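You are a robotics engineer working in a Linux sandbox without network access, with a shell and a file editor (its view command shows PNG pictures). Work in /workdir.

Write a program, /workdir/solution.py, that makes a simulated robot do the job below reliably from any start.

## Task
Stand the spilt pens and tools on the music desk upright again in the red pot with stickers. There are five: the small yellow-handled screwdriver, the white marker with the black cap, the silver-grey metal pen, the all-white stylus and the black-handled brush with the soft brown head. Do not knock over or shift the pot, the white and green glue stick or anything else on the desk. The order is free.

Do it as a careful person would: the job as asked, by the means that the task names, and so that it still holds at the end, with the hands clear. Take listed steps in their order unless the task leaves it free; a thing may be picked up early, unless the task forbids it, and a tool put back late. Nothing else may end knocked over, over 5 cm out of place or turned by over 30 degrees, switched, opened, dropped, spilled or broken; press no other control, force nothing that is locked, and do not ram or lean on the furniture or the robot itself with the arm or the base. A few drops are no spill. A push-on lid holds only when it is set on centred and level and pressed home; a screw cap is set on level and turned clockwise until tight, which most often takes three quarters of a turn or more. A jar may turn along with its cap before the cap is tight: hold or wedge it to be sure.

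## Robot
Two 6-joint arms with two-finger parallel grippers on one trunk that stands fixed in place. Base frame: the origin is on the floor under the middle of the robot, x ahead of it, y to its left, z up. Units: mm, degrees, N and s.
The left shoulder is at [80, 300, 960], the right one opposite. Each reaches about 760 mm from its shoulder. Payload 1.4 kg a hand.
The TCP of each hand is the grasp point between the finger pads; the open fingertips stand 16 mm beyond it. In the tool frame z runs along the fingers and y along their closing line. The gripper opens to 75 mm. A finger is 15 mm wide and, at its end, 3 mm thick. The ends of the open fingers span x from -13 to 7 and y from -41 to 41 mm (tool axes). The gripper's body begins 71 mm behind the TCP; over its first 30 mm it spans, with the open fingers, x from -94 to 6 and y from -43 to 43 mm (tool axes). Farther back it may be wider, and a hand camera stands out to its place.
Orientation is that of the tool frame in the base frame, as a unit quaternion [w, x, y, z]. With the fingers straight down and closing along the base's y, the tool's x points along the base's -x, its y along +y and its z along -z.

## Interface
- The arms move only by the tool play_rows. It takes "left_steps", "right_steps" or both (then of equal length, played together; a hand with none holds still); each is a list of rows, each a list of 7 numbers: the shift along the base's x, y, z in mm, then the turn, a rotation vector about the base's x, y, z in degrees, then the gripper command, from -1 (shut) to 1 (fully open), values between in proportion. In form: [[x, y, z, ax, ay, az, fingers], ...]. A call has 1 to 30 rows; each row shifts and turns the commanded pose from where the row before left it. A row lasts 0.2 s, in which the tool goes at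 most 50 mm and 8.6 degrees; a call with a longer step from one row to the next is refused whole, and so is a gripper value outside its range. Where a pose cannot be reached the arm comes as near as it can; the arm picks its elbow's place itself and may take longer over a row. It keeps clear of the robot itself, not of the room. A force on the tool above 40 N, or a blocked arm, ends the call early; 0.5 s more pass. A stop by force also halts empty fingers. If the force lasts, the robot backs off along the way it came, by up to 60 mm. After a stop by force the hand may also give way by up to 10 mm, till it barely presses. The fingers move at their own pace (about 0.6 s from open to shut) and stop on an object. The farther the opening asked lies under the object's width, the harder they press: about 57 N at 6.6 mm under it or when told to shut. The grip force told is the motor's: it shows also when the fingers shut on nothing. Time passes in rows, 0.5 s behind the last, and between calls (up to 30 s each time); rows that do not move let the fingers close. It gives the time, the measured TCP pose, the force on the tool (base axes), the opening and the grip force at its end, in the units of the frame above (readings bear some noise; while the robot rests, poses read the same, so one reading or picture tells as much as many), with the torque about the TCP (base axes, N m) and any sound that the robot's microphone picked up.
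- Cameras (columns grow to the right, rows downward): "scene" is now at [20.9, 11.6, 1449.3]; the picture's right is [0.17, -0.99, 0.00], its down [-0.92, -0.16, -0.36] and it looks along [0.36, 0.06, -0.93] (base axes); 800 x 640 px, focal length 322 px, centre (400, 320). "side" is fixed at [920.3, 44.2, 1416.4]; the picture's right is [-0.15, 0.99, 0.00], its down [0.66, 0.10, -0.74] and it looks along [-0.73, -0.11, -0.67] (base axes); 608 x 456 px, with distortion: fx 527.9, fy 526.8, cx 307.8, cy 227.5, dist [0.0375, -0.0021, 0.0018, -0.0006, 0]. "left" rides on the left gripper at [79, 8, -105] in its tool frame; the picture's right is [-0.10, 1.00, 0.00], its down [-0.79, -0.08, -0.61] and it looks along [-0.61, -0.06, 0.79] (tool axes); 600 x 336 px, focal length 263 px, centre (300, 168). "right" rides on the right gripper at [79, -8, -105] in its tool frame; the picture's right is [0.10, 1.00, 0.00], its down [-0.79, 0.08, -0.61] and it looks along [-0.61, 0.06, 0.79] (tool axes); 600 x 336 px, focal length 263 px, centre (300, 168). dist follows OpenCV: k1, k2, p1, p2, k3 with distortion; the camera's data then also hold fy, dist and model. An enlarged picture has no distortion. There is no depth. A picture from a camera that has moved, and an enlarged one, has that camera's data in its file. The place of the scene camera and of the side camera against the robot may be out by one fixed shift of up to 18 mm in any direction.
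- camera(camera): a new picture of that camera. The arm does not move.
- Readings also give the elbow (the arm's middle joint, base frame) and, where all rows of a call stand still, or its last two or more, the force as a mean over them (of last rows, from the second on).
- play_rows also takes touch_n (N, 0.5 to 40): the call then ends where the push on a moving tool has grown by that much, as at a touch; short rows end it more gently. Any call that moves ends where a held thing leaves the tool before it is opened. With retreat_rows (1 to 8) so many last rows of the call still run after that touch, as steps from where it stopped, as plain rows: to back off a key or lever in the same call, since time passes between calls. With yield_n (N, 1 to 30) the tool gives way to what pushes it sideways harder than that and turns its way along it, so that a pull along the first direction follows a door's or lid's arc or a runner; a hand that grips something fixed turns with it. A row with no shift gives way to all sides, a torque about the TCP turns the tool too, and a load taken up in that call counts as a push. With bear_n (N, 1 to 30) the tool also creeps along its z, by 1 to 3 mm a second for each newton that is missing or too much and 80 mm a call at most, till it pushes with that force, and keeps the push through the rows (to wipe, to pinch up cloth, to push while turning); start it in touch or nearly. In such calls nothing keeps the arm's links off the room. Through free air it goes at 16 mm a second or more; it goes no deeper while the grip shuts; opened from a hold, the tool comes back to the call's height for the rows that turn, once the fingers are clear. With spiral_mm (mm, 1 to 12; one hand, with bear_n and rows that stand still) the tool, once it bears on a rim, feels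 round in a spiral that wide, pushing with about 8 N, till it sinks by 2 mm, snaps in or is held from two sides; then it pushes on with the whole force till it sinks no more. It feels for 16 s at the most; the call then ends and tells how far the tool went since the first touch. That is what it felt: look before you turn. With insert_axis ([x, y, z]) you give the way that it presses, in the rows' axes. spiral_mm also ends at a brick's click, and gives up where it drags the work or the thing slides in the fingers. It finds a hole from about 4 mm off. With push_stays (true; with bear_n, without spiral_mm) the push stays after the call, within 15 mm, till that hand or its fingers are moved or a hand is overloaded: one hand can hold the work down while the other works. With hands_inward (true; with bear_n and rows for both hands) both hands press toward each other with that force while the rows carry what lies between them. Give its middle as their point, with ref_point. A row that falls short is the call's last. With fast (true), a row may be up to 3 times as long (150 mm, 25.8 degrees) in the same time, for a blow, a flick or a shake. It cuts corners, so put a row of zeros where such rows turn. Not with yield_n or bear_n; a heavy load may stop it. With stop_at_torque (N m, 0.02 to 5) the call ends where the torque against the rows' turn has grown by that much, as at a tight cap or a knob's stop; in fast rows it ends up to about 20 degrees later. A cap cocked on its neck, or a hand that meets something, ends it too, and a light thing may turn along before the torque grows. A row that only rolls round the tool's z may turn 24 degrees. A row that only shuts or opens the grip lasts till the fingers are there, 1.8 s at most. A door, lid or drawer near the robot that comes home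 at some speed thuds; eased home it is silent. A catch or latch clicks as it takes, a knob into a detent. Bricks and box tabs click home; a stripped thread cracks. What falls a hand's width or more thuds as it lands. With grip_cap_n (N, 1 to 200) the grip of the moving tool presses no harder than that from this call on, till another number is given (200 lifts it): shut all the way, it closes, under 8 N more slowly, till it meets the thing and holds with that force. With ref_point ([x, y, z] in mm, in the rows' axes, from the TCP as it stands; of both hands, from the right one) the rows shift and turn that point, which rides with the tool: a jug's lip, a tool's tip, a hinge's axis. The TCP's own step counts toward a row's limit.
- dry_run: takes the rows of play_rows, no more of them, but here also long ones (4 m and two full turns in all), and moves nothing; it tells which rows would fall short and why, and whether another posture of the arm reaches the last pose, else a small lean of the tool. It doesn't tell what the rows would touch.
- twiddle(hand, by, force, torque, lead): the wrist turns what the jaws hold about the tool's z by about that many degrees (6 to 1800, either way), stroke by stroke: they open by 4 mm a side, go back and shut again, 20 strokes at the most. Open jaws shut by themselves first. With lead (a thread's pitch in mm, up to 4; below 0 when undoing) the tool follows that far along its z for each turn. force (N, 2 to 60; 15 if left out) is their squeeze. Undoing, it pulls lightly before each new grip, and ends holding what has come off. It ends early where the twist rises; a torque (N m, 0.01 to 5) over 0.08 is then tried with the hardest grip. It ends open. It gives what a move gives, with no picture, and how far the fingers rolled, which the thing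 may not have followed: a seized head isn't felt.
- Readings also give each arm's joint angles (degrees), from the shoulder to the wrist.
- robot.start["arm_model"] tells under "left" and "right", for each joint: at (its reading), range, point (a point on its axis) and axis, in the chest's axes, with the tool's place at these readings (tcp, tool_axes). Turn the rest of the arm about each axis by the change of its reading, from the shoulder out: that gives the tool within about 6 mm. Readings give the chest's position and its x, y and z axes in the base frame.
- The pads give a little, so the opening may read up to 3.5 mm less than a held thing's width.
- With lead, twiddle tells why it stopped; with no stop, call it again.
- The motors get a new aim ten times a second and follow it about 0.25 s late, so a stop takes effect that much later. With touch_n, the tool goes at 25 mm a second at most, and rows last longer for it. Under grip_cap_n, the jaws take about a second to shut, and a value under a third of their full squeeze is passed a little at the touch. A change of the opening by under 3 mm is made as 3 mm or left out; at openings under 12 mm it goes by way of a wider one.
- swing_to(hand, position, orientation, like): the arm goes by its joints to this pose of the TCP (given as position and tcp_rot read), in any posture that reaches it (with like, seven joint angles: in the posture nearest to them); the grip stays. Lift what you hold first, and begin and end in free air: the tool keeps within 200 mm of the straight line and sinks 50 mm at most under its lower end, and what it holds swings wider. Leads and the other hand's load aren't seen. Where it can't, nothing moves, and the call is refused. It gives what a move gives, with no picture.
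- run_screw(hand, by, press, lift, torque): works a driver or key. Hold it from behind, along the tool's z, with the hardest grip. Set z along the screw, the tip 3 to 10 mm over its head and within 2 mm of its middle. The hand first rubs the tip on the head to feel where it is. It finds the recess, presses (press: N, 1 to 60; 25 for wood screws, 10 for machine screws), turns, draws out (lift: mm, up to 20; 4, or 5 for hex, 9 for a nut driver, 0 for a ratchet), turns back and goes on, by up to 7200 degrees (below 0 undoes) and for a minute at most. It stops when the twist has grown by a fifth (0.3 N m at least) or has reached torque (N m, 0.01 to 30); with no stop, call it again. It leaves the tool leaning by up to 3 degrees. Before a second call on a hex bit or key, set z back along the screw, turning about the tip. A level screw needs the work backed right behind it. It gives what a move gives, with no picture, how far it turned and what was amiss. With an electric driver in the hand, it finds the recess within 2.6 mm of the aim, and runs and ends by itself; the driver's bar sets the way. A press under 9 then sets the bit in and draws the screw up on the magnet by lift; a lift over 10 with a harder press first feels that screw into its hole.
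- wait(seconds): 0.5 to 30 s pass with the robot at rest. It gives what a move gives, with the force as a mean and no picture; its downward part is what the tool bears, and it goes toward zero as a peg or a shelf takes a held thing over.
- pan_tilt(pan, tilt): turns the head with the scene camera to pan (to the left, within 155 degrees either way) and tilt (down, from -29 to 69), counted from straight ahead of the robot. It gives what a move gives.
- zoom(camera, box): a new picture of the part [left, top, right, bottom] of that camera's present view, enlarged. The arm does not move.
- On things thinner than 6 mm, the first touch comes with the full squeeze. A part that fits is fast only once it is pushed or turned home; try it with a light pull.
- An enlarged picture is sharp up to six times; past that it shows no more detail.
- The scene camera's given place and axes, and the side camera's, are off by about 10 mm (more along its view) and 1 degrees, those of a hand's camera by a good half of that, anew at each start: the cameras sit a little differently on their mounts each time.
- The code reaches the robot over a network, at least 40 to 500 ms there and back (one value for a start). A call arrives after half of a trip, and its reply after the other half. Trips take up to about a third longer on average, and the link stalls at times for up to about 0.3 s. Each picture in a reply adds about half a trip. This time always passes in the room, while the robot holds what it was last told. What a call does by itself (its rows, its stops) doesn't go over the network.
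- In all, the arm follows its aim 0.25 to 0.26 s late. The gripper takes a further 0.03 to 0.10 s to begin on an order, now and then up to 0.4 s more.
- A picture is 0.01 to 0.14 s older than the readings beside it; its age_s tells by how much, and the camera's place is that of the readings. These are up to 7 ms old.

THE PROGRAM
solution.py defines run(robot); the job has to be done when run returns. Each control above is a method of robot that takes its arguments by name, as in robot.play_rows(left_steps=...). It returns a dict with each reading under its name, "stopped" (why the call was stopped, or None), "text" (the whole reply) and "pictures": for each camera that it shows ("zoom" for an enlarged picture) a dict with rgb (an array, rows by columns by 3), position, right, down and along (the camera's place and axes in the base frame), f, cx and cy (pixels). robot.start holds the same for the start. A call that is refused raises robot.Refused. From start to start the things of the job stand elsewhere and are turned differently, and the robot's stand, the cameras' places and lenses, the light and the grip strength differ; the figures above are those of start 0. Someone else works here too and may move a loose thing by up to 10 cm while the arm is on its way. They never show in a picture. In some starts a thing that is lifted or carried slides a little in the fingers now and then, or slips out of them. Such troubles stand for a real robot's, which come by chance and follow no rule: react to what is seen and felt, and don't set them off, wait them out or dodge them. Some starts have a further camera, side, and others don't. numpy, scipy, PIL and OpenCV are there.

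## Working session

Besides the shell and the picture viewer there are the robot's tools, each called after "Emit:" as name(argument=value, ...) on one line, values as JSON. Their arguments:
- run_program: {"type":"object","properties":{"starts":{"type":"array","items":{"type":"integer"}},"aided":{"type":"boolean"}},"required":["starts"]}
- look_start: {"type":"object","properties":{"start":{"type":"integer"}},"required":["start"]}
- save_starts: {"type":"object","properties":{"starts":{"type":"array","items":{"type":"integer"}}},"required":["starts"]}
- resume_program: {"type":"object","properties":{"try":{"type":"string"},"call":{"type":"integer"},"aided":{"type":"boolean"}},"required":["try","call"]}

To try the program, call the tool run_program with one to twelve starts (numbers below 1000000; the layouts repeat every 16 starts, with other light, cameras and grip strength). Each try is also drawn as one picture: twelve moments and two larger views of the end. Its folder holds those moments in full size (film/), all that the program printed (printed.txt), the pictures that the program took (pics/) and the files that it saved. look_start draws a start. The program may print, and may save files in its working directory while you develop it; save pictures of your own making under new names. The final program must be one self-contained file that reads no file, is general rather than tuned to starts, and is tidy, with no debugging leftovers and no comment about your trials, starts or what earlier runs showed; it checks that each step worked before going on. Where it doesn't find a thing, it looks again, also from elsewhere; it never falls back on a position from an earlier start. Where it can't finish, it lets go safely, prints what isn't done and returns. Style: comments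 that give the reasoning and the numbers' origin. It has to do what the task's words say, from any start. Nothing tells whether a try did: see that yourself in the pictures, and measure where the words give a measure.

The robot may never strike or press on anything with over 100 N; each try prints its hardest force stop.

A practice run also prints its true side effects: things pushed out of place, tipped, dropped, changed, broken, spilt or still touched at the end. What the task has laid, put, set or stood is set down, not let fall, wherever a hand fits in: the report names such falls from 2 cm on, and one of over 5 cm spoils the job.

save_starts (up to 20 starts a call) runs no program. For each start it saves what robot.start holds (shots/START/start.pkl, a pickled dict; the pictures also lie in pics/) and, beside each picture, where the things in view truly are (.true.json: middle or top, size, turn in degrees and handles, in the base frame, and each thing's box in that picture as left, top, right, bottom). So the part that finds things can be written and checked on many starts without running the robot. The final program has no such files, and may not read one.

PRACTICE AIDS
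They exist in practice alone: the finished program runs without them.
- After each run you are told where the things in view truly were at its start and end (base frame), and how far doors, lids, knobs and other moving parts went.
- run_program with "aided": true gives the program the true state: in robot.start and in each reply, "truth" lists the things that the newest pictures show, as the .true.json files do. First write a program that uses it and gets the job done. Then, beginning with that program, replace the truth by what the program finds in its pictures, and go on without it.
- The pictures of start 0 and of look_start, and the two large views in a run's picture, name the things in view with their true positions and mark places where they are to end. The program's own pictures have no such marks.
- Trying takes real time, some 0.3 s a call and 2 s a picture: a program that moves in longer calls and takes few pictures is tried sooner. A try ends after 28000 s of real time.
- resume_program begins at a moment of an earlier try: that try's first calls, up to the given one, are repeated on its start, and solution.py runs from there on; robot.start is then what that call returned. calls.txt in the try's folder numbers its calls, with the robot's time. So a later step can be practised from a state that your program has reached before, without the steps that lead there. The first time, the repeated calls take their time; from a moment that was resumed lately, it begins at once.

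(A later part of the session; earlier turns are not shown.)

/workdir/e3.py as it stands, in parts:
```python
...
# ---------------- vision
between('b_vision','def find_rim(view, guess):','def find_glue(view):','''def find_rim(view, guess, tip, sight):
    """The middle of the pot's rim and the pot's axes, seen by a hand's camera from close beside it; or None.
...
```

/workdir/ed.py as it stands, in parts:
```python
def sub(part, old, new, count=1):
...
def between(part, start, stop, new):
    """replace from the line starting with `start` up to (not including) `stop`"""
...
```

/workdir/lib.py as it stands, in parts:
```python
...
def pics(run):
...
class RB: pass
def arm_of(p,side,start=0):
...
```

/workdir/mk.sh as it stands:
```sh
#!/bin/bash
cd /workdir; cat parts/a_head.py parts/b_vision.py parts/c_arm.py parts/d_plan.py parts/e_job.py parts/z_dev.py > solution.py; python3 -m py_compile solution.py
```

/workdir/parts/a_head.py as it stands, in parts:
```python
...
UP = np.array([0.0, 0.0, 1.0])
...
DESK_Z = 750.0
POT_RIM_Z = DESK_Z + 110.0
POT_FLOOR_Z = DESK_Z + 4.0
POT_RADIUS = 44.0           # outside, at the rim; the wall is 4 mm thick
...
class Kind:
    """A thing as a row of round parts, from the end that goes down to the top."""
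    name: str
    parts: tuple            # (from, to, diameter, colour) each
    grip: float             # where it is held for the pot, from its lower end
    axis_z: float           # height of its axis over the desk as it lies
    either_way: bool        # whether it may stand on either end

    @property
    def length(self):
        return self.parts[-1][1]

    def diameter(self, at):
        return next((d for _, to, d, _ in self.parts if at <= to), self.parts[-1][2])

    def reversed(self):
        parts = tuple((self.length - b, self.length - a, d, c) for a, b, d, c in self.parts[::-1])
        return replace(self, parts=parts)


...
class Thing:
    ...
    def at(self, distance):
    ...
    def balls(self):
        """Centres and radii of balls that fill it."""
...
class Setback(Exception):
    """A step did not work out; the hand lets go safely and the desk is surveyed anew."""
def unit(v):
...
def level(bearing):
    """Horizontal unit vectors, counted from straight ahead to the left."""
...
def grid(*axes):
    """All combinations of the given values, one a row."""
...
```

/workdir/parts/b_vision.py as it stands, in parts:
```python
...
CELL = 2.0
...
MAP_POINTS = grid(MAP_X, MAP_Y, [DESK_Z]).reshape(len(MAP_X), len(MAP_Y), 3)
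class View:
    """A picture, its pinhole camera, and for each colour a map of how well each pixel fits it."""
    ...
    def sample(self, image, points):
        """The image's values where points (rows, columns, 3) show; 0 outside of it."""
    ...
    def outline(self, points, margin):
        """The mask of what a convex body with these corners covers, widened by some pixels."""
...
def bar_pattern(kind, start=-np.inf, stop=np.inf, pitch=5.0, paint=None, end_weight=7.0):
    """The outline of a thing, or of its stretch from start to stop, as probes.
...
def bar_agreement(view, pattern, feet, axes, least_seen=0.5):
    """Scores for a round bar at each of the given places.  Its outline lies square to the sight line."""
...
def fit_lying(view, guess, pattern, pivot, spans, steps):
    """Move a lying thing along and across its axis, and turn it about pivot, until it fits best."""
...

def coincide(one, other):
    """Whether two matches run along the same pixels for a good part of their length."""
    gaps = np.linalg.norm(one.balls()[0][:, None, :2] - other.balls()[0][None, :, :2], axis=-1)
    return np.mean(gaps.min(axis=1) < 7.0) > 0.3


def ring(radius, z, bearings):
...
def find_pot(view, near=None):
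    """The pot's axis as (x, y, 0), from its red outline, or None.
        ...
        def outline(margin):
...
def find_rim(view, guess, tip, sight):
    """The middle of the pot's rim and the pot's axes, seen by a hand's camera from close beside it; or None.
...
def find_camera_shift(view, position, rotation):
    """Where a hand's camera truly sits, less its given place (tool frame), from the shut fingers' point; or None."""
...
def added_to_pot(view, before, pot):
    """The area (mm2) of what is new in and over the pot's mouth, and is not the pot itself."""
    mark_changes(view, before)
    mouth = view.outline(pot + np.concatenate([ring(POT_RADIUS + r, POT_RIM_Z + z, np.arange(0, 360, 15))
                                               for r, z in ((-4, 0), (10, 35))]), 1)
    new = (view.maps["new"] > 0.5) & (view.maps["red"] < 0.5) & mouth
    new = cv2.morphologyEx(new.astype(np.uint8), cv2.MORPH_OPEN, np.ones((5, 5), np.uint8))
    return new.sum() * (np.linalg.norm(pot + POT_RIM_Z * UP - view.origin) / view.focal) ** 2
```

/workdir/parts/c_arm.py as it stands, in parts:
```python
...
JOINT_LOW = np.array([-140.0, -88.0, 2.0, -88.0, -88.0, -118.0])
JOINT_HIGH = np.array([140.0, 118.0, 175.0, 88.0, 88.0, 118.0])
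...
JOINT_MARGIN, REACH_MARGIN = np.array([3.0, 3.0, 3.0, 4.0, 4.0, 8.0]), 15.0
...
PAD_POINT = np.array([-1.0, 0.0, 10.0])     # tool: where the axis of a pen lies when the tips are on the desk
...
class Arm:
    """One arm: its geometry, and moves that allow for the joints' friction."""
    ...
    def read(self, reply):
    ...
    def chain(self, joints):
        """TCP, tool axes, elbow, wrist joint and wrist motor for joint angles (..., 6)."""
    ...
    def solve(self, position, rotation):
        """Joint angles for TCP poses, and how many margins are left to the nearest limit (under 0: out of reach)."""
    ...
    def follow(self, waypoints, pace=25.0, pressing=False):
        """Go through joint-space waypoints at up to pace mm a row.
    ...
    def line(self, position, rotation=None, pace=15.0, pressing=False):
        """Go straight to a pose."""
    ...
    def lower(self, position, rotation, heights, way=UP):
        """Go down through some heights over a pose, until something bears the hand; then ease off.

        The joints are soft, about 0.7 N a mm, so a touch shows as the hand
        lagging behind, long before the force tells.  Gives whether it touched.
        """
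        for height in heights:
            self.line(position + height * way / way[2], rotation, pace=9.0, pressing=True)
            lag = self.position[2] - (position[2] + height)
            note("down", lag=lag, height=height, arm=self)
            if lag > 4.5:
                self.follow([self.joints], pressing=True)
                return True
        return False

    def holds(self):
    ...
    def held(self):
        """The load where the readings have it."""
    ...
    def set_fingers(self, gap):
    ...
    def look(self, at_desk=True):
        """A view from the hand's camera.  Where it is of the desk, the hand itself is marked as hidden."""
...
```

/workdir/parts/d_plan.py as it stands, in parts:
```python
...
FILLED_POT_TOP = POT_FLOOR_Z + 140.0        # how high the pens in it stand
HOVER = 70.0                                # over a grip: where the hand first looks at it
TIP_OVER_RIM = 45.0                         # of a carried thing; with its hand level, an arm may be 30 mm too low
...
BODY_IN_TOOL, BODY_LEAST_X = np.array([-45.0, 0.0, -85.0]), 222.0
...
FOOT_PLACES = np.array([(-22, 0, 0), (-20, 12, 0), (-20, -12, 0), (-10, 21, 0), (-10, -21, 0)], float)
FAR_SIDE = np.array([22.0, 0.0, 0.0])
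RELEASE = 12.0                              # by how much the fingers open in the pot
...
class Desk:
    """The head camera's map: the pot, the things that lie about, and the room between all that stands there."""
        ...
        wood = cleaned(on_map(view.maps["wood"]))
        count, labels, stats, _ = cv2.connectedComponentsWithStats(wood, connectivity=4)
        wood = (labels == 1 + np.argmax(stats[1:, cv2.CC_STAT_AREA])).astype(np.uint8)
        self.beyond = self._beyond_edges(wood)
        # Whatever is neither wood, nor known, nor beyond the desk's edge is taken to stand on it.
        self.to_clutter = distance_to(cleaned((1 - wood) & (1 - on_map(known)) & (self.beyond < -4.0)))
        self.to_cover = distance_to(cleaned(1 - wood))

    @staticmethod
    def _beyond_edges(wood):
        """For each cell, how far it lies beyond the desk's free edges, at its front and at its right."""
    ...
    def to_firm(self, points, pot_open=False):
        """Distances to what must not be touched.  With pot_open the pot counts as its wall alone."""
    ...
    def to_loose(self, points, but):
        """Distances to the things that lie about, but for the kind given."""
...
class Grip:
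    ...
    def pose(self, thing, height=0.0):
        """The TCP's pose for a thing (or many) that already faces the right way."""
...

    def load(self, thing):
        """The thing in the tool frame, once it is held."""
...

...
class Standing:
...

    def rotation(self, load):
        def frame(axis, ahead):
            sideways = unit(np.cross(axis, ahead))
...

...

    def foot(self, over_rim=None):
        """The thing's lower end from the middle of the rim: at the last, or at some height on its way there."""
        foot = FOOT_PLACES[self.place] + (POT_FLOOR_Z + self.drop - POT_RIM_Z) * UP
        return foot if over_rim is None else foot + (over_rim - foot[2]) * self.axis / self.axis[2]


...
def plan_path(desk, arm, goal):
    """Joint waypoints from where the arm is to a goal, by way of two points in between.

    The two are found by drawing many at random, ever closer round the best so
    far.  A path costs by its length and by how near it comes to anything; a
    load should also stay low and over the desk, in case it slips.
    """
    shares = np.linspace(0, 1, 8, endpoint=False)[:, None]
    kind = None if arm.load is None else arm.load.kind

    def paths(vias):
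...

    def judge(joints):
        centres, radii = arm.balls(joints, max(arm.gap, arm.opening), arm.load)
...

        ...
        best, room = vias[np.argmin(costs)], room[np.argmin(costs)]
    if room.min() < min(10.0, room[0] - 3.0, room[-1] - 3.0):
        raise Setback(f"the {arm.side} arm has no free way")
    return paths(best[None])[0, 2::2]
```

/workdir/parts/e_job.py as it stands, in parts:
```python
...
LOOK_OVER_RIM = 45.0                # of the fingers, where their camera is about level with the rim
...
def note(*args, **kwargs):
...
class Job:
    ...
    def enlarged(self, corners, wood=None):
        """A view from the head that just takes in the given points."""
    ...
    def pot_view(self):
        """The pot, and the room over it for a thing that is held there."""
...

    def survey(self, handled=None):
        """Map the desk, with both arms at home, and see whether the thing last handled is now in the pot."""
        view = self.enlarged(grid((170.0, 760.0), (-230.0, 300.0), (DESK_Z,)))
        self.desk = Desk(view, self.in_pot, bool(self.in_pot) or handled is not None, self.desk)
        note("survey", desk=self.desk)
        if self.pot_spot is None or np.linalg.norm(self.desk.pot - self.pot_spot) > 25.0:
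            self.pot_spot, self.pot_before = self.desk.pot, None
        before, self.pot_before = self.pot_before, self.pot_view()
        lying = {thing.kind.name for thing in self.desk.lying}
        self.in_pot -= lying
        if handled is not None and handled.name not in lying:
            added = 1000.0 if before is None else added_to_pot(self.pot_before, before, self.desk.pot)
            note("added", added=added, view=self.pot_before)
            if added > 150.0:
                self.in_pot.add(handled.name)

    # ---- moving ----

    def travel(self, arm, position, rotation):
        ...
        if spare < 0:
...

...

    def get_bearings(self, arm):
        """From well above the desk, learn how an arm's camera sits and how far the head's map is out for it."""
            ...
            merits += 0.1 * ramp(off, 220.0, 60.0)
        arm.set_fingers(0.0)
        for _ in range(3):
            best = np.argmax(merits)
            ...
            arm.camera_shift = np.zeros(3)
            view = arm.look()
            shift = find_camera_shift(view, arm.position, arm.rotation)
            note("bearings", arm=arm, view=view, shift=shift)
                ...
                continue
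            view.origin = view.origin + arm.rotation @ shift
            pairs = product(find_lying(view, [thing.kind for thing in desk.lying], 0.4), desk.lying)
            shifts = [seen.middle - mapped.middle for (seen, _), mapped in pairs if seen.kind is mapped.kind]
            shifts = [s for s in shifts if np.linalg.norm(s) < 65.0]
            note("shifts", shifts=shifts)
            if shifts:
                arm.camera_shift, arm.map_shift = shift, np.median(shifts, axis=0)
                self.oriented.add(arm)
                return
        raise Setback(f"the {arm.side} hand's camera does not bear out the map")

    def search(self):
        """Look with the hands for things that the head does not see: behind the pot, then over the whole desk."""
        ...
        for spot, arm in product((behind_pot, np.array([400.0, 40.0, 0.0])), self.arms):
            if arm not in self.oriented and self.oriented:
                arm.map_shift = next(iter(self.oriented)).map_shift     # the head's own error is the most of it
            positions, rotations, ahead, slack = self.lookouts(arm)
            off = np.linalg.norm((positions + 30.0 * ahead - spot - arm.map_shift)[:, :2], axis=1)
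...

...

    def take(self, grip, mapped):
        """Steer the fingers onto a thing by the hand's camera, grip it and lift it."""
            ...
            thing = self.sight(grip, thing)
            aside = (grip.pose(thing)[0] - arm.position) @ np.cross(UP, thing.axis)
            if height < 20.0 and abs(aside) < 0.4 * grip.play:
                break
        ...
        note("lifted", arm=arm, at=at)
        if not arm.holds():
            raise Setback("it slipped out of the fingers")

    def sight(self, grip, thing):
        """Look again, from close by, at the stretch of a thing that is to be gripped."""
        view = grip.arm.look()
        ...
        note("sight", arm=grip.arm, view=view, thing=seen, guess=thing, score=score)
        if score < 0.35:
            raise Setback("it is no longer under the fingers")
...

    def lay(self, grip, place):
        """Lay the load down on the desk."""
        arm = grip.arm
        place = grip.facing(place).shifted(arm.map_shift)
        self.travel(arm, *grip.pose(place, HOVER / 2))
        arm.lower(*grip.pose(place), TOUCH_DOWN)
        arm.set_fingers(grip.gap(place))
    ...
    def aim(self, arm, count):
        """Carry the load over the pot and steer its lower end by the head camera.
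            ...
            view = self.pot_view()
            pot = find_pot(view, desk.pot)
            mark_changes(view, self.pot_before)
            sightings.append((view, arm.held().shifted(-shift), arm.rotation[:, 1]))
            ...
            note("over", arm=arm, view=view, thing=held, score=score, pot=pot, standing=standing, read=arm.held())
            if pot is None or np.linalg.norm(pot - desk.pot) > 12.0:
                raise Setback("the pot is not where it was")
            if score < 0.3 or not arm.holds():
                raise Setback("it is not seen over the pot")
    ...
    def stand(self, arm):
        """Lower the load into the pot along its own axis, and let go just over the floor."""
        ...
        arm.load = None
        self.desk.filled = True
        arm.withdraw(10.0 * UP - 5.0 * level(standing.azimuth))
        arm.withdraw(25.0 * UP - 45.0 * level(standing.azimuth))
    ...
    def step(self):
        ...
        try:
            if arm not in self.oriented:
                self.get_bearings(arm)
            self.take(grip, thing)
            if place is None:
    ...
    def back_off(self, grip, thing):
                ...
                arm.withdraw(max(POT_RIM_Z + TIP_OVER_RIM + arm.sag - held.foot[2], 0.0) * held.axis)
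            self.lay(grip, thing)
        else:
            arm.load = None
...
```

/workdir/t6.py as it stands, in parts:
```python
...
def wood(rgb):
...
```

```bash
cd /workdir && cat ed.py && cat > e5.py <<'E'
from ed import *
sub('b_vision','''def coincide(one, other):''','''def find_shift(view, things, likely):
    """The shift that brings the most of some mapped things onto their pictures, or None.

    A camera that is turned a little sets each thing up to 12 mm off the common
    shift.  Pens look much alike, so the search also leans to a likely shift.
    """
    steps = np.arange(-66.0, 67.0, 3.0)
    shifts = grid(steps, steps, [0.0])
    leeway = cv2.getStructuringElement(cv2.MORPH_ELLIPSE, (9, 9))
    support = -(np.linalg.norm(shifts - likely, axis=1) / 150.0) ** 2
    for thing in things:
        pattern = bar_pattern(thing.kind, pitch=8.0)
        fits = np.max([bar_agreement(view, pattern, thing.middle + shifts - axis * thing.kind.length / 2,
                                     np.tile(axis, (len(shifts), 1)), 0.9)
                       for axis in level(thing.bearing + np.arange(-6.0, 7.0, 3.0))], axis=0)
        fits = cv2.dilate(fits.reshape(len(steps), -1) ** 2, leeway)
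        support += cv2.GaussianBlur(fits, (0, 0), 2.0).ravel()
    note("shifts", shift=shifts[np.argmax(support)], support=support.max())
    return shifts[np.argmax(support)] if support.max() > 0.25 else None


def coincide(one, other):''')
between('e_job','''            view.origin = view.origin + arm.rotation @ shift
''','''        raise Setback(f"the {arm.side} hand's camera does not bear out the map")''','''            view.origin = view.origin + arm.rotation @ shift
            map_shift = find_shift(view, desk.lying, self.likely_shift())
            if map_shift is not None:
                arm.camera_shift, arm.map_shift = shift, map_shift
                self.oriented.add(arm)
                return
''')
sub('e_job','''    def get_bearings(self, arm):''','''    def likely_shift(self):
        """The head's own error is the most of a map_shift, so one arm's tells roughly the other's."""
        return next((arm.map_shift for arm in self.arms if arm in self.oriented), np.zeros(3))

    def get_bearings(self, arm):''')
sub('e_job','''            if arm not in self.oriented and self.oriented:
                arm.map_shift = next(iter(self.oriented)).map_shift     # the head's own error is the most of it
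''','''            if arm not in self.oriented:
                arm.map_shift = self.likely_shift()
''')
# bookkeeping
between('e_job','''    def survey(self, handled=None):''','''    # ---- moving ----''','''    def survey(self, handled=None):
        """Map the desk, with both arms at home, and see whether the thing last handled is now in the pot."""
        earlier, view = self.desk, self.enlarged(grid((170.0, 760.0), (-230.0, 300.0), (DESK_Z,)))
        self.desk = Desk(view, self.in_pot, bool(self.in_pot) or handled is not None, earlier)
        note("survey", desk=self.desk)
        if self.pot_spot is None or np.linalg.norm(self.desk.pot - self.pot_spot) > 25.0:
            self.pot_spot, self.pot_before = self.desk.pot, None
        before, self.pot_before = self.pot_before, self.pot_view()
        self.in_pot -= self.desk.names()
        gone = set() if handled is None else earlier.names() - self.desk.names()
        if gone and (before is None or added_to_pot(self.pot_before, before, self.desk.pot) > 150.0):
            # If that thing still lies there, the fingers took its neighbour for it.
            self.in_pot.add(handled.name if handled.name in gone else min(gone))

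''')
sub('d_plan','''    @staticmethod
    def _beyond_edges(wood):''','''    def names(self):
        return {thing.kind.name for thing in self.lying}

    @staticmethod
    def _beyond_edges(wood):''')
sub('b_vision','''    return new.sum() * (np.linalg.norm(pot + POT_RIM_Z * UP - view.origin) / view.focal) ** 2''','''    area = new.sum() * (np.linalg.norm(pot + POT_RIM_Z * UP - view.origin) / view.focal) ** 2
    note("added", added=area, view=view)
    return area''')
# pot check from the hand
sub('e_job','''    def take(self, grip, mapped):''','''    def look_down(self, arm):
        """A view from a hand that is about to go down.  No red must show where the map has bare wood."""
        view, desk = arm.look(), self.desk
        around = np.arange(0, 360, 30)
        pot = np.concatenate([ring(POT_RADIUS + 30.0, z, around) for z in (DESK_Z, POT_RIM_Z + 10.0)])
        red = view.maps["red"] * view.seen * ~view.outline(desk.pot + arm.map_shift + pot, 1)
        stray = (view.sample(red, MAP_POINTS + arm.map_shift) * (desk.to_cover > 20.0)).sum() * CELL ** 2
        note("stray", stray=stray)
        if stray > 600.0:
            self.oriented.discard(arm)
            raise Setback("the pot is not where it was")
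        return view

    def take(self, grip, mapped):''')
sub('e_job','''        view = arm.look()
        seen, score = fit_lying(view, thing, bar_pattern(thing.kind, grip.at - 85.0), grip.at, (24, 22, 9), (4, 2, 3))''','''        view = self.look_down(arm)
        seen, score = fit_lying(view, thing, bar_pattern(thing.kind, grip.at - 85.0), grip.at, (28, 28, 9), (4, 2, 3))''')
sub('e_job','''            aside = (grip.pose(thing)[0] - arm.position) @ np.cross(UP, thing.axis)
            if height < 20.0 and abs(aside) < 0.4 * grip.play:''','''            if height < 20.0 and grip.aside(thing) < 0.4 * grip.play:''')
sub('e_job','''        arm.set_fingers(0.0)
        note("gripped", arm=arm, desk_z=desk_z)''','''        aside = grip.aside(thing)
        if grip.aside(thing) > grip.play + 1.5:
            raise Setback("a finger has come down on it")
        arm.set_fingers(0.0)
        note("gripped", arm=arm, desk_z=desk_z, aside=aside)''')
sub('d_plan','''    def load(self, thing):''','''    def aside(self, thing):
        """How far the arm now is to one side of its pose for a thing."""
        return abs((self.pose(thing)[0] - self.arm.position) @ np.cross(UP, thing.axis))

    def load(self, thing):''')
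# touch
between('c_arm','''        The joints are soft, about 0.7 N a mm,''','''                self.follow([self.joints], pressing=True)''','''        The joints are soft, about 0.7 N a mm, so a touch shows as the hand
        lagging behind, long before the force tells.  Friction alone may leave
        it up to 7 mm behind, but then it keeps sinking.  Gives whether it touched.
        """
        for height in heights:
            before = self.position[2]
            self.line(position + height * way / way[2], rotation, pace=9.0, pressing=True)
            lag, sunk = self.position[2] - (position[2] + height), before - self.position[2]
            note("down", lag=lag, sunk=sunk, height=height, arm=self)
            if lag > 9.0 or lag > max(4.5, 2.0 * sunk):
''')
# the tip's way in
sub('d_plan','''    def rotation(self, load):
        def frame''','''    @property
    def way(self):
        """The lower end comes down a steeper line, through the middle of the mouth and clear of the others' tops."""
        return replace(self, lean=8.0).axis

    def rotation(self, load):
        def frame''')
sub('d_plan','''foot + (over_rim - foot[2]) * self.axis / self.axis[2]''','''foot + (over_rim - foot[2]) * self.way / self.way[2]''')
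E
python3 e5.py; grep -n "def stand" -A48 parts/e_job.py | head -5
```

```text
def sub(part, old, new, count=1):
    p=f'/workdir/parts/{part}.py'; s=open(p).read()
    assert s.count(old)>=1, ('missing', part, old[:60])
    assert count==0 or s.count(old)==count, ('ambiguous', part, old[:60], s.count(old))
    open(p,'w').write(s.replace(old,new))
def between(part, start, stop, new):
    """replace from the line starting with `start` up to (not including) `stop`"""
    p=f'/workdir/parts/{part}.py'; s=open(p).read()
    assert s.count(start)==1, ('start', start, s.count(start))
    i=s.index(start); j=len(s) if stop is None else s.index(stop,i+len(start))
    open(p,'w').write(s[:i]+new+s[j:])
251:    def stand(self, arm):
252-        """Lower the load into the pot along its own axis, and let go just over the floor."""
253-        standing, rim = self.aim(arm, len(self.in_pot))
254-        sight = unit(self.desk.pot + (POT_RIM_Z + TIP_OVER_RIM) * UP - self.desk.view.origin)
255-        pot_axes, measured = np.eye(3), False
```

```bash
cd /workdir && cat > e6.py <<'E'
from ed import *
between('e_job','''    def stand(self, arm):''','''        if not arm.holds():
            raise Setback("it slipped out of the fingers")
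        arm.set_fingers(arm.gap + RELEASE)
        arm.load = None
        self.desk.filled''','''    def stand(self, arm):
        """Lower the load into the pot, and let go just over its floor."""
        desk = self.desk
        standing, rim = self.aim(arm, len(self.in_pot))
        sight = unit(desk.pot + (POT_RIM_Z + TIP_OVER_RIM) * UP - desk.view.origin)
        pot_axes, measured = np.eye(3), False

        def goal(height=0.0):
            rotation = standing.rotation(arm.load)
            return rim + pot_axes @ standing.foot() + height * standing.way - rotation @ arm.load.foot, rotation

        def over_goal():
            return arm.position[2] - goal()[0][2]

        def sink(to):
            heights = np.linspace(over_goal(), to, max(int((over_goal() - to) / 9.0), 0) + 2)[1:]
            return arm.lower(*goal(), heights, standing.way)

        # Where its end lands on one of the others, it is drawn up and tried at another place.
        clear = POT_RIM_Z + 20.0 - POT_FLOOR_Z
        for allowed in (16.0, 16.0, 30.0, 30.0):
            arm.line(*goal(clear), pace=10.0)
            touched = False
            for over_rim in (LOOK_OVER_RIM, LOOK_OVER_RIM - 12.0):
                if measured or touched:
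                    break
                touched = sink(rim[2] + over_rim - (goal()[0] + goal()[1] @ PAD_POINT)[2])
                if arm.position[2] < rim[2] + LOOK_OVER_RIM + 20.0:
                    found = find_rim(arm.look(at_desk=False), rim, arm.held().foot, sight)
                    if found is not None:
                        (rim, pot_axes), measured, touched = found, True, False
                        arm.sag = rim[2] - POT_RIM_Z
                        note("inside", error=goal(over_goal())[0] - arm.position, over=over_goal(), sag=arm.sag, arm=arm)
                        arm.line(*goal(over_goal()), pace=6.0, pressing=True)
            # Without that measure, only a touch tells where the floor is.
            touched = touched or sink(0.0 if measured else -25.0)
            over_floor = over_goal() + standing.drop
            note("in", arm=arm, short=over_floor, place=standing.place, touched=touched, view=self.pot_view())
            if over_floor < allowed:
                break
            arm.line(*goal(clear), pace=10.0)
            standing = replace(standing, place=(standing.place + 3) % len(FOOT_PLACES))
        else:
            raise Setback("it does not go down to the pot's floor")
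        if not measured:
            self.pot_in(self.pot_view())
''')
sub('e_job','''            pot = find_pot(view, desk.pot)
            mark_changes''','''            pot = self.pot_in(view)
            mark_changes''')
sub('e_job','''            if pot is None or np.linalg.norm(pot - desk.pot) > 12.0:
                raise Setback("the pot is not where it was")
            if score < 0.3''','''            if score < 0.3''')
sub('e_job','''    def survey(self, handled=None):''','''    def pot_in(self, view):
        """The pot's axis in a close-up, which must bear out the map."""
        pot = find_pot(view, self.desk.pot)
        if pot is None or np.linalg.norm(pot - self.desk.pot) > 12.0:
            raise Setback("the pot is not where it was")
        return pot

    def survey(self, handled=None):''')
sub('e_job','''        self.desk.filled = True
''','''        desk.filled = True
''')
sub('d_plan','''        """The lower end comes down a steeper line, through the middle of the mouth and clear of the others' tops."""
        return replace(self, lean=8.0).axis
''','''        """The lower end's line, for each mm of height.  It is steeper: through the mouth's middle, clear of the others' tops."""
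        return UP + np.tan(np.radians(8.0)) * unit(FAR_SIDE - FOOT_PLACES[self.place])
''')
sub('d_plan','''self.way / self.way[2]''','''self.way''')
sub('c_arm','''height * way / way[2]''','''height * way''')
sub('e_job','''        self.travel(arm, *grip.pose(place, HOVER / 2))
        arm.lower''','''        self.travel(arm, *grip.pose(place, HOVER))
        if look:
            self.look_down(arm)
        arm.line(*grip.pose(place, 16.0))
        arm.lower''')
sub('e_job','''    def lay(self, grip, place):
        """Lay the load down on the desk."""''','''    def lay(self, grip, place, look=True):
        """Lay the load down on the desk."""''')
sub('e_job','''            self.lay(grip, thing)
        else:''','''            self.lay(grip, thing, look=False)
        else:''')
between('d_plan','''    The two are found by drawing many at random''','''    shares = np.linspace''','''    The two are found by drawing many at random, ever closer round the best so
    far.  A path costs by its length and by how near it comes to anything.  As
    the pot may be moved meanwhile, a hand rises over its height before it goes
    far; but a load, in case it slips, no higher than its way's higher end.
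    """
''')
between('d_plan','''    def judge(joints):''','''    if room.min() < min(10.0''','''    def lowest(centres, radii):
        return (centres[..., 2] - radii).min(axis=-1)

    ends = np.array([arm.joints, goal])
    cruise = (FILLED_POT_TOP if desk.filled else POT_RIM_Z) + 20.0
    if arm.load is not None:
        cruise = min(cruise, lowest(*arm.balls(ends, arm.gap, arm.load)).max())

    def judge(joints):
        centres, radii = arm.balls(joints, max(arm.gap, arm.opening), arm.load)
        points = centres - arm.map_shift
        room = (np.min([desk.to_firm(points), desk.to_loose(points, kind), points[..., 2] - DESK_Z], axis=0)
                - radii).min(axis=-1)
        position, rotation = arm.chain(joints)[:2]
        room = np.minimum(room, (position + rotation @ BODY_IN_TOOL)[..., 0] - BODY_LEAST_X + 10.0)
        near = np.maximum(45.0 - room, 0.0) ** 2 / 40
        if arm.load is not None:
            middle = position + rotation @ arm.load.middle - arm.map_shift
            near += np.maximum(desk.at(desk.beyond, middle) + 50.0, 0) / 10 + (middle[..., 2] - DESK_Z) / 200
        low = np.maximum(cruise - lowest(centres, radii), 0.0) / 8
        steps = np.linalg.norm(np.diff(centres, axis=1), axis=-1).max(axis=-1)
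        across = np.linalg.norm(np.diff(position[..., :2], axis=1), axis=-1)
        near, low = ((v[:, 1:] + v[:, :-1]) / 2 for v in (near, low))
        return (steps * (1.0 + near) + steps ** 2 / 60 + across * low).sum(axis=1), room

    random = np.random.default_rng(0)
    positions, rotations = arm.chain(ends)[:2]
    rises = np.maximum(cruise - lowest(*arm.balls(ends, arm.gap, arm.load)), 0.0)
    seeds = np.array([np.linspace(*ends, 4)[1:3], arm.solve(positions + rises[:, None] * UP, rotations)[0]])
    for spread in (14.0, 10.0, 6.0, 4.0, 2.0):
        vias = seeds + spread * random.normal(size=(90 // len(seeds), *seeds.shape)) * (0.7, 0.7, 1.0, 1.2, 1.0, 1.0)
        vias = np.clip(np.concatenate([*vias, seeds]), JOINT_LOW + JOINT_MARGIN, JOINT_HIGH - JOINT_MARGIN)
        costs, room = judge(paths(vias))
        seeds, room = vias[[np.argmin(costs)]], room[np.argmin(costs)]
''')
sub('d_plan','''    return paths(best[None])[0, 2::2]''','''    return paths(seeds)[0, 2::2]''')
E
python3 e6.py; ./mk.sh; cat > t17.py <<'E'
exec(open('lib.py').read())
np.set_printoptions(precision=0,suppress=True,linewidth=170)
def note(tag,**k):
    if tag in('shifts','stray'): print(tag,k)
P=pics('015_start3')
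rb=RB(); rb.start=pickle.load(open(f'shots/3/start.pkl','rb'))
arm=Arm(rb,'right')
p=[q for q in P if q['n']==3][0]
desk=Desk(View(p['pic']),set(),False)
def show(w):
    print(' '.join(str(arm.chain(j)[0].round()) for j in w))
h=[q for q in P if q['n']==10][0]
goal=arm_of(h,'right').joints
for f in (False,True):
    desk.filled=f
    arm.joints=arm.home; t=time.time(); show(plan_path(desk,arm,goal)); print(time.time()-t)
    arm.joints=goal; show(plan_path(desk,arm,arm.home))
# stray check
for n in (10,13,28):
    q=[q for q in P if q['n']==n][0]
    a=arm_of(q,'right'); a.robot.camera=lambda camera: {'pictures':{'right':q['pic']}}; a.map_shift=np.array([0,20.,0])
    j=Job.__new__(Job); j.desk=desk; j.oriented=set()
    try: j.look_down(a)
    except Setback as e: print(e)
for run in sorted(glob.glob('runs/01[45]*')):
    P=pics(run[5:]); print(run)
    for k,q in enumerate(P):
        if q.get('tag')=='bearings':
            s=[r for r in P[:k] if r['cam']=='scene' and r['pic']['rgb'].shape==P[1]['pic']['rgb'].shape and abs(r['pic']['f']-P[1]['pic']['f'])<1][-1]
            d=Desk(View(s['pic']),set(),False); v=View(q['pic']); a=arm_of(q,q['cam']); a.robot.camera=lambda camera: {'pictures':{q['cam']:q['pic']}}
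            v=a.look(); sh=find_camera_shift(v,a.position,a.rotation)
            if sh is None: print('none'); continue
            v.origin=v.origin+a.rotation@sh
            print(q['n'],q['cam'],len(d.lying),end=' '); find_shift(v,d.lying,np.zeros(3))
E
python3 t17.py; for r in runs/01[45]*; do echo $r; grep -E " sight " $r/dev.txt | grep -oE "arm=. |ms\[[^]]*\]" | paste - - | uniq | tr '\n' ' ' | sed 's/arm=//g; s/ms//g; s/ \+/ /g; s/\t//g'; echo; done
```

```text
[ 408. -260.  897.] [ 411. -216.  910.] [ 407. -172.  923.] [ 396. -129.  935.] [384. -74. 932.] [368. -20. 928.] [347.  34. 922.] [321.  85. 916.] [321.  88. 897.] [321.  89. 878.] [320.  90. 858.] [319.  90. 838.]
0.2082221508026123
[317.  72. 868.] [311.  52. 896.] [302.  30. 921.] [290.   7. 944.] [310. -30. 945.] [325. -69. 946.] [ 335. -110.  947.] [ 340. -151.  946.] [ 360. -185.  931.] [ 377. -222.  916.] [ 390. -261.  901.] [ 399. -303.  885.]
[ 400. -297.  909.] [ 400. -291.  934.] [ 399. -285.  958.] [ 396. -279.  983.] [ 405. -194.  978.] [ 396. -105.  973.] [368. -17. 968.] [322.  66. 962.] [323.  74. 932.] [323.  81. 901.] [322.  86. 870.] [319.  90. 838.]
0.2168745994567871
[321.  90. 874.] [321.  88. 910.] [319.  82. 944.] [315.  75. 976.] [356.  22. 976.] [389. -38. 978.] [ 412. -101.  985.] [ 427. -168.  995.] [ 426. -202.  967.] [ 422. -237.  940.] [ 412. -271.  912.] [ 399. -303.  885.]
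stray {'stray': np.float32(358.20624)}
stray {'stray': np.float32(0.0)}
stray {'stray': np.float32(0.0)}
runs/014_start1
7 right 5 shifts {'shift': array([-21., -21.,   0.]), 'support': np.float64(1.8935211535892515)}
none
68 left 4 shifts {'shift': array([-21.,  -6.,   0.]), 'support': np.float64(2.296015308483103)}
runs/014_start3
7 right 5 shifts {'shift': array([-3., 30.,  0.]), 'support': np.float64(1.9050891577229372)}
150 left 2 shifts {'shift': array([21., 12.,  0.]), 'support': np.float64(0.23970310673803655)}
runs/014_start5
7 right 5 shifts {'shift': array([18., 30.,  0.]), 'support': np.float64(1.6644236553003617)}
94 left 3 shifts {'shift': array([21., 33.,  0.]), 'support': np.float64(1.4641703739978196)}
runs/014_start8
7 right 5 shifts {'shift': array([27., 15.,  0.]), 'support': np.float64(2.004877266517122)}
93 left 3 shifts {'shift': array([ 21., -15.,   0.]), 'support': np.float64(1.8007763432386619)}
runs/015_start0
7 right 5 shifts {'shift': array([18., -9.,  0.]), 'support': np.float64(1.8383344191368232)}
54 left 4 shifts {'shift': array([12., 12.,  0.]), 'support': np.float64(1.207528334947824)}
runs/015_start2
7 right 5 shifts {'shift': array([-39.,   3.,   0.]), 'support': np.float64(3.0266320758757796)}
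51 left 4 shifts {'shift': array([-30., -18.,   0.]), 'support': np.float64(1.2368891336272623)}
110 left 3 shifts {'shift': array([-30., -18.,   0.]), 'support': np.float64(1.1167396252145374)}
122 left 3 shifts {'shift': array([-30., -18.,   0.]), 'support': np.float64(1.120973176431205)}
231 left 1 shifts {'shift': array([-30., -12.,   0.]), 'support': np.float64(0.5088832985764294)}
runs/015_start3
7 right 5 shifts {'shift': array([-3., 30.,  0.]), 'support': np.float64(1.9054917110780687)}
152 left 2 shifts {'shift': array([9., 9., 0.]), 'support': np.float64(0.4521255030603415)}
runs/015_start4
7 right 5 shifts {'shift': array([ 0., 24.,  0.]), 'support': np.float64(1.533766715619469)}
34 left 5 shifts {'shift': array([ 0., 24.,  0.]), 'support': np.float64(1.726677198744452)}
runs/014_start1
r [-18.8 -16.9] r [-17.5 -19.3] l [-19.2 -14.3] l [-22. -13.] l [-19.8 -12.7] r [-12.6 -18.4] r [-12.8 -18.4] l [-20.9 -18.1] r [-15.1 -12.7] 
runs/014_start3
r [ 0.1 20.2] r [-9.1 20.9] r [-7.2 21.4] r [-6.9 21.7] l [6.5 4.6] l [8.7 9.2] 
runs/014_start5
r [17.3 34.5] r [18.5 37.4] l [18.8 40.7] l [ 3.3 39.3] l [22.6 29.1] r [18.4 34.2] 
runs/014_start8
r [19.2 1. ] r [13.4 8.3] l [ 18.6 -10.1] l [ 18.9 -12.9] r [25.5 7.8] r [26.4 -9.3] 
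runs/015_start0
r [22.1 -6.1] l [19. 6.3] l [15.4 4.4] l [14. 5.] r [24.4 4.2] 
runs/015_start2
r [-41.1 -1.3] l [-45.1 35.6] r [-43.9 -6.1] r [-38.9 0.4] l [-42.9 -27.3] 
runs/015_start3
r [-0.9 19.4] r [ 0.1 19.1] r [-4.1 20.3] r [-4.8 20.2] l [10.4 16.6] l [13.8 7.2] r [-4.4 29.5] 
runs/015_start4
r [ 5.9 24.5] l [-4. 19.] r [-4.8 28.1] l [-2.4 26.4] l [-5.3 25.4] l [-6.5 23.9] l [-5.8 25.4] l [-0.1 25.7] l [-2.8 23.3] l [-1.7 21.1] 
```

```bash
cd /workdir && python3 - <<'E'
from ed import *
sub('e_job','''view.maps["red"] * view.seen * ~view''','''view.maps["red"] * ~view''')
sub('e_job','''        stray = (view.sample(red, MAP_POINTS + arm.map_shift) * (desk.to_cover > 20.0)).sum() * CELL ** 2''','''        stray = view.sample(red, MAP_POINTS + arm.map_shift)[(desk.to_clutter > 25.0) & (desk.beyond < 0)].sum() * CELL ** 2''')
sub('e_job','''No red must show where the map has bare wood.''','''No red must show where the map has free room.''')
E
cat > t19.py <<'E'
exec(open('lib.py').read())
import re
np.set_printoptions(precision=0,suppress=True,linewidth=170)
def note(tag,**k):
    if tag in('stray',): print(int(k['stray']),end=' ')
for run in sorted(glob.glob('runs/01[45]*')):
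    P=pics(run[5:]); print('\n',run,end=' ')
    ms={int(l[1:].split()[0]):np.array([float(x) for x in re.search(r'ms\[([^]]*)\]',l).group(1).split()]+[0]) for l in open(run+'/dev.txt') if ' hover ' in l}
    for k,q in enumerate(P):
        if q.get('tag')=='hover':
            s=[r for r in P[:k] if r['cam']=='scene' and r['pic']['rgb'].shape==P[1]['pic']['rgb'].shape and abs(r['pic']['f']-P[1]['pic']['f'])<1][-1]
            d=Desk(View(s['pic']),set(),s['n']>5); a=arm_of(q,q['cam']); a.robot.camera=lambda camera: {'pictures':{q['cam']:q['pic']}}
            a.map_shift=ms[q['n']]
            j=Job.__new__(Job); j.desk=d; j.oriented=set()
            try: j.look_down(a)
            except Setback as e: print('!',end=' ')
E
python3 t19.py
```

```text
 runs/014_start1 0 0 0 0 0 0 0 1 0 
 runs/014_start3 0 54 0 10 0 0 
 runs/014_start5 0 0 0 0 0 0 
 runs/014_start8 0 1 0 0 27 0 
 runs/015_start0 0 0 0 0 0 
 runs/015_start2 0 1459 ! 712 ! 1242 ! 215 0 0 1 
 runs/015_start3 5167 ! 0 78 0 124 0 0 
 runs/015_start4 0 0 0 0 0 0 0 0 0 0 
```

```bash
cd /workdir && sed -i 's/if stray > 600.0:/if stray > 1000.0:      # mm2; the whole pot covers over 5000/' parts/e_job.py && ./mk.sh
```

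```text
(no output)
```

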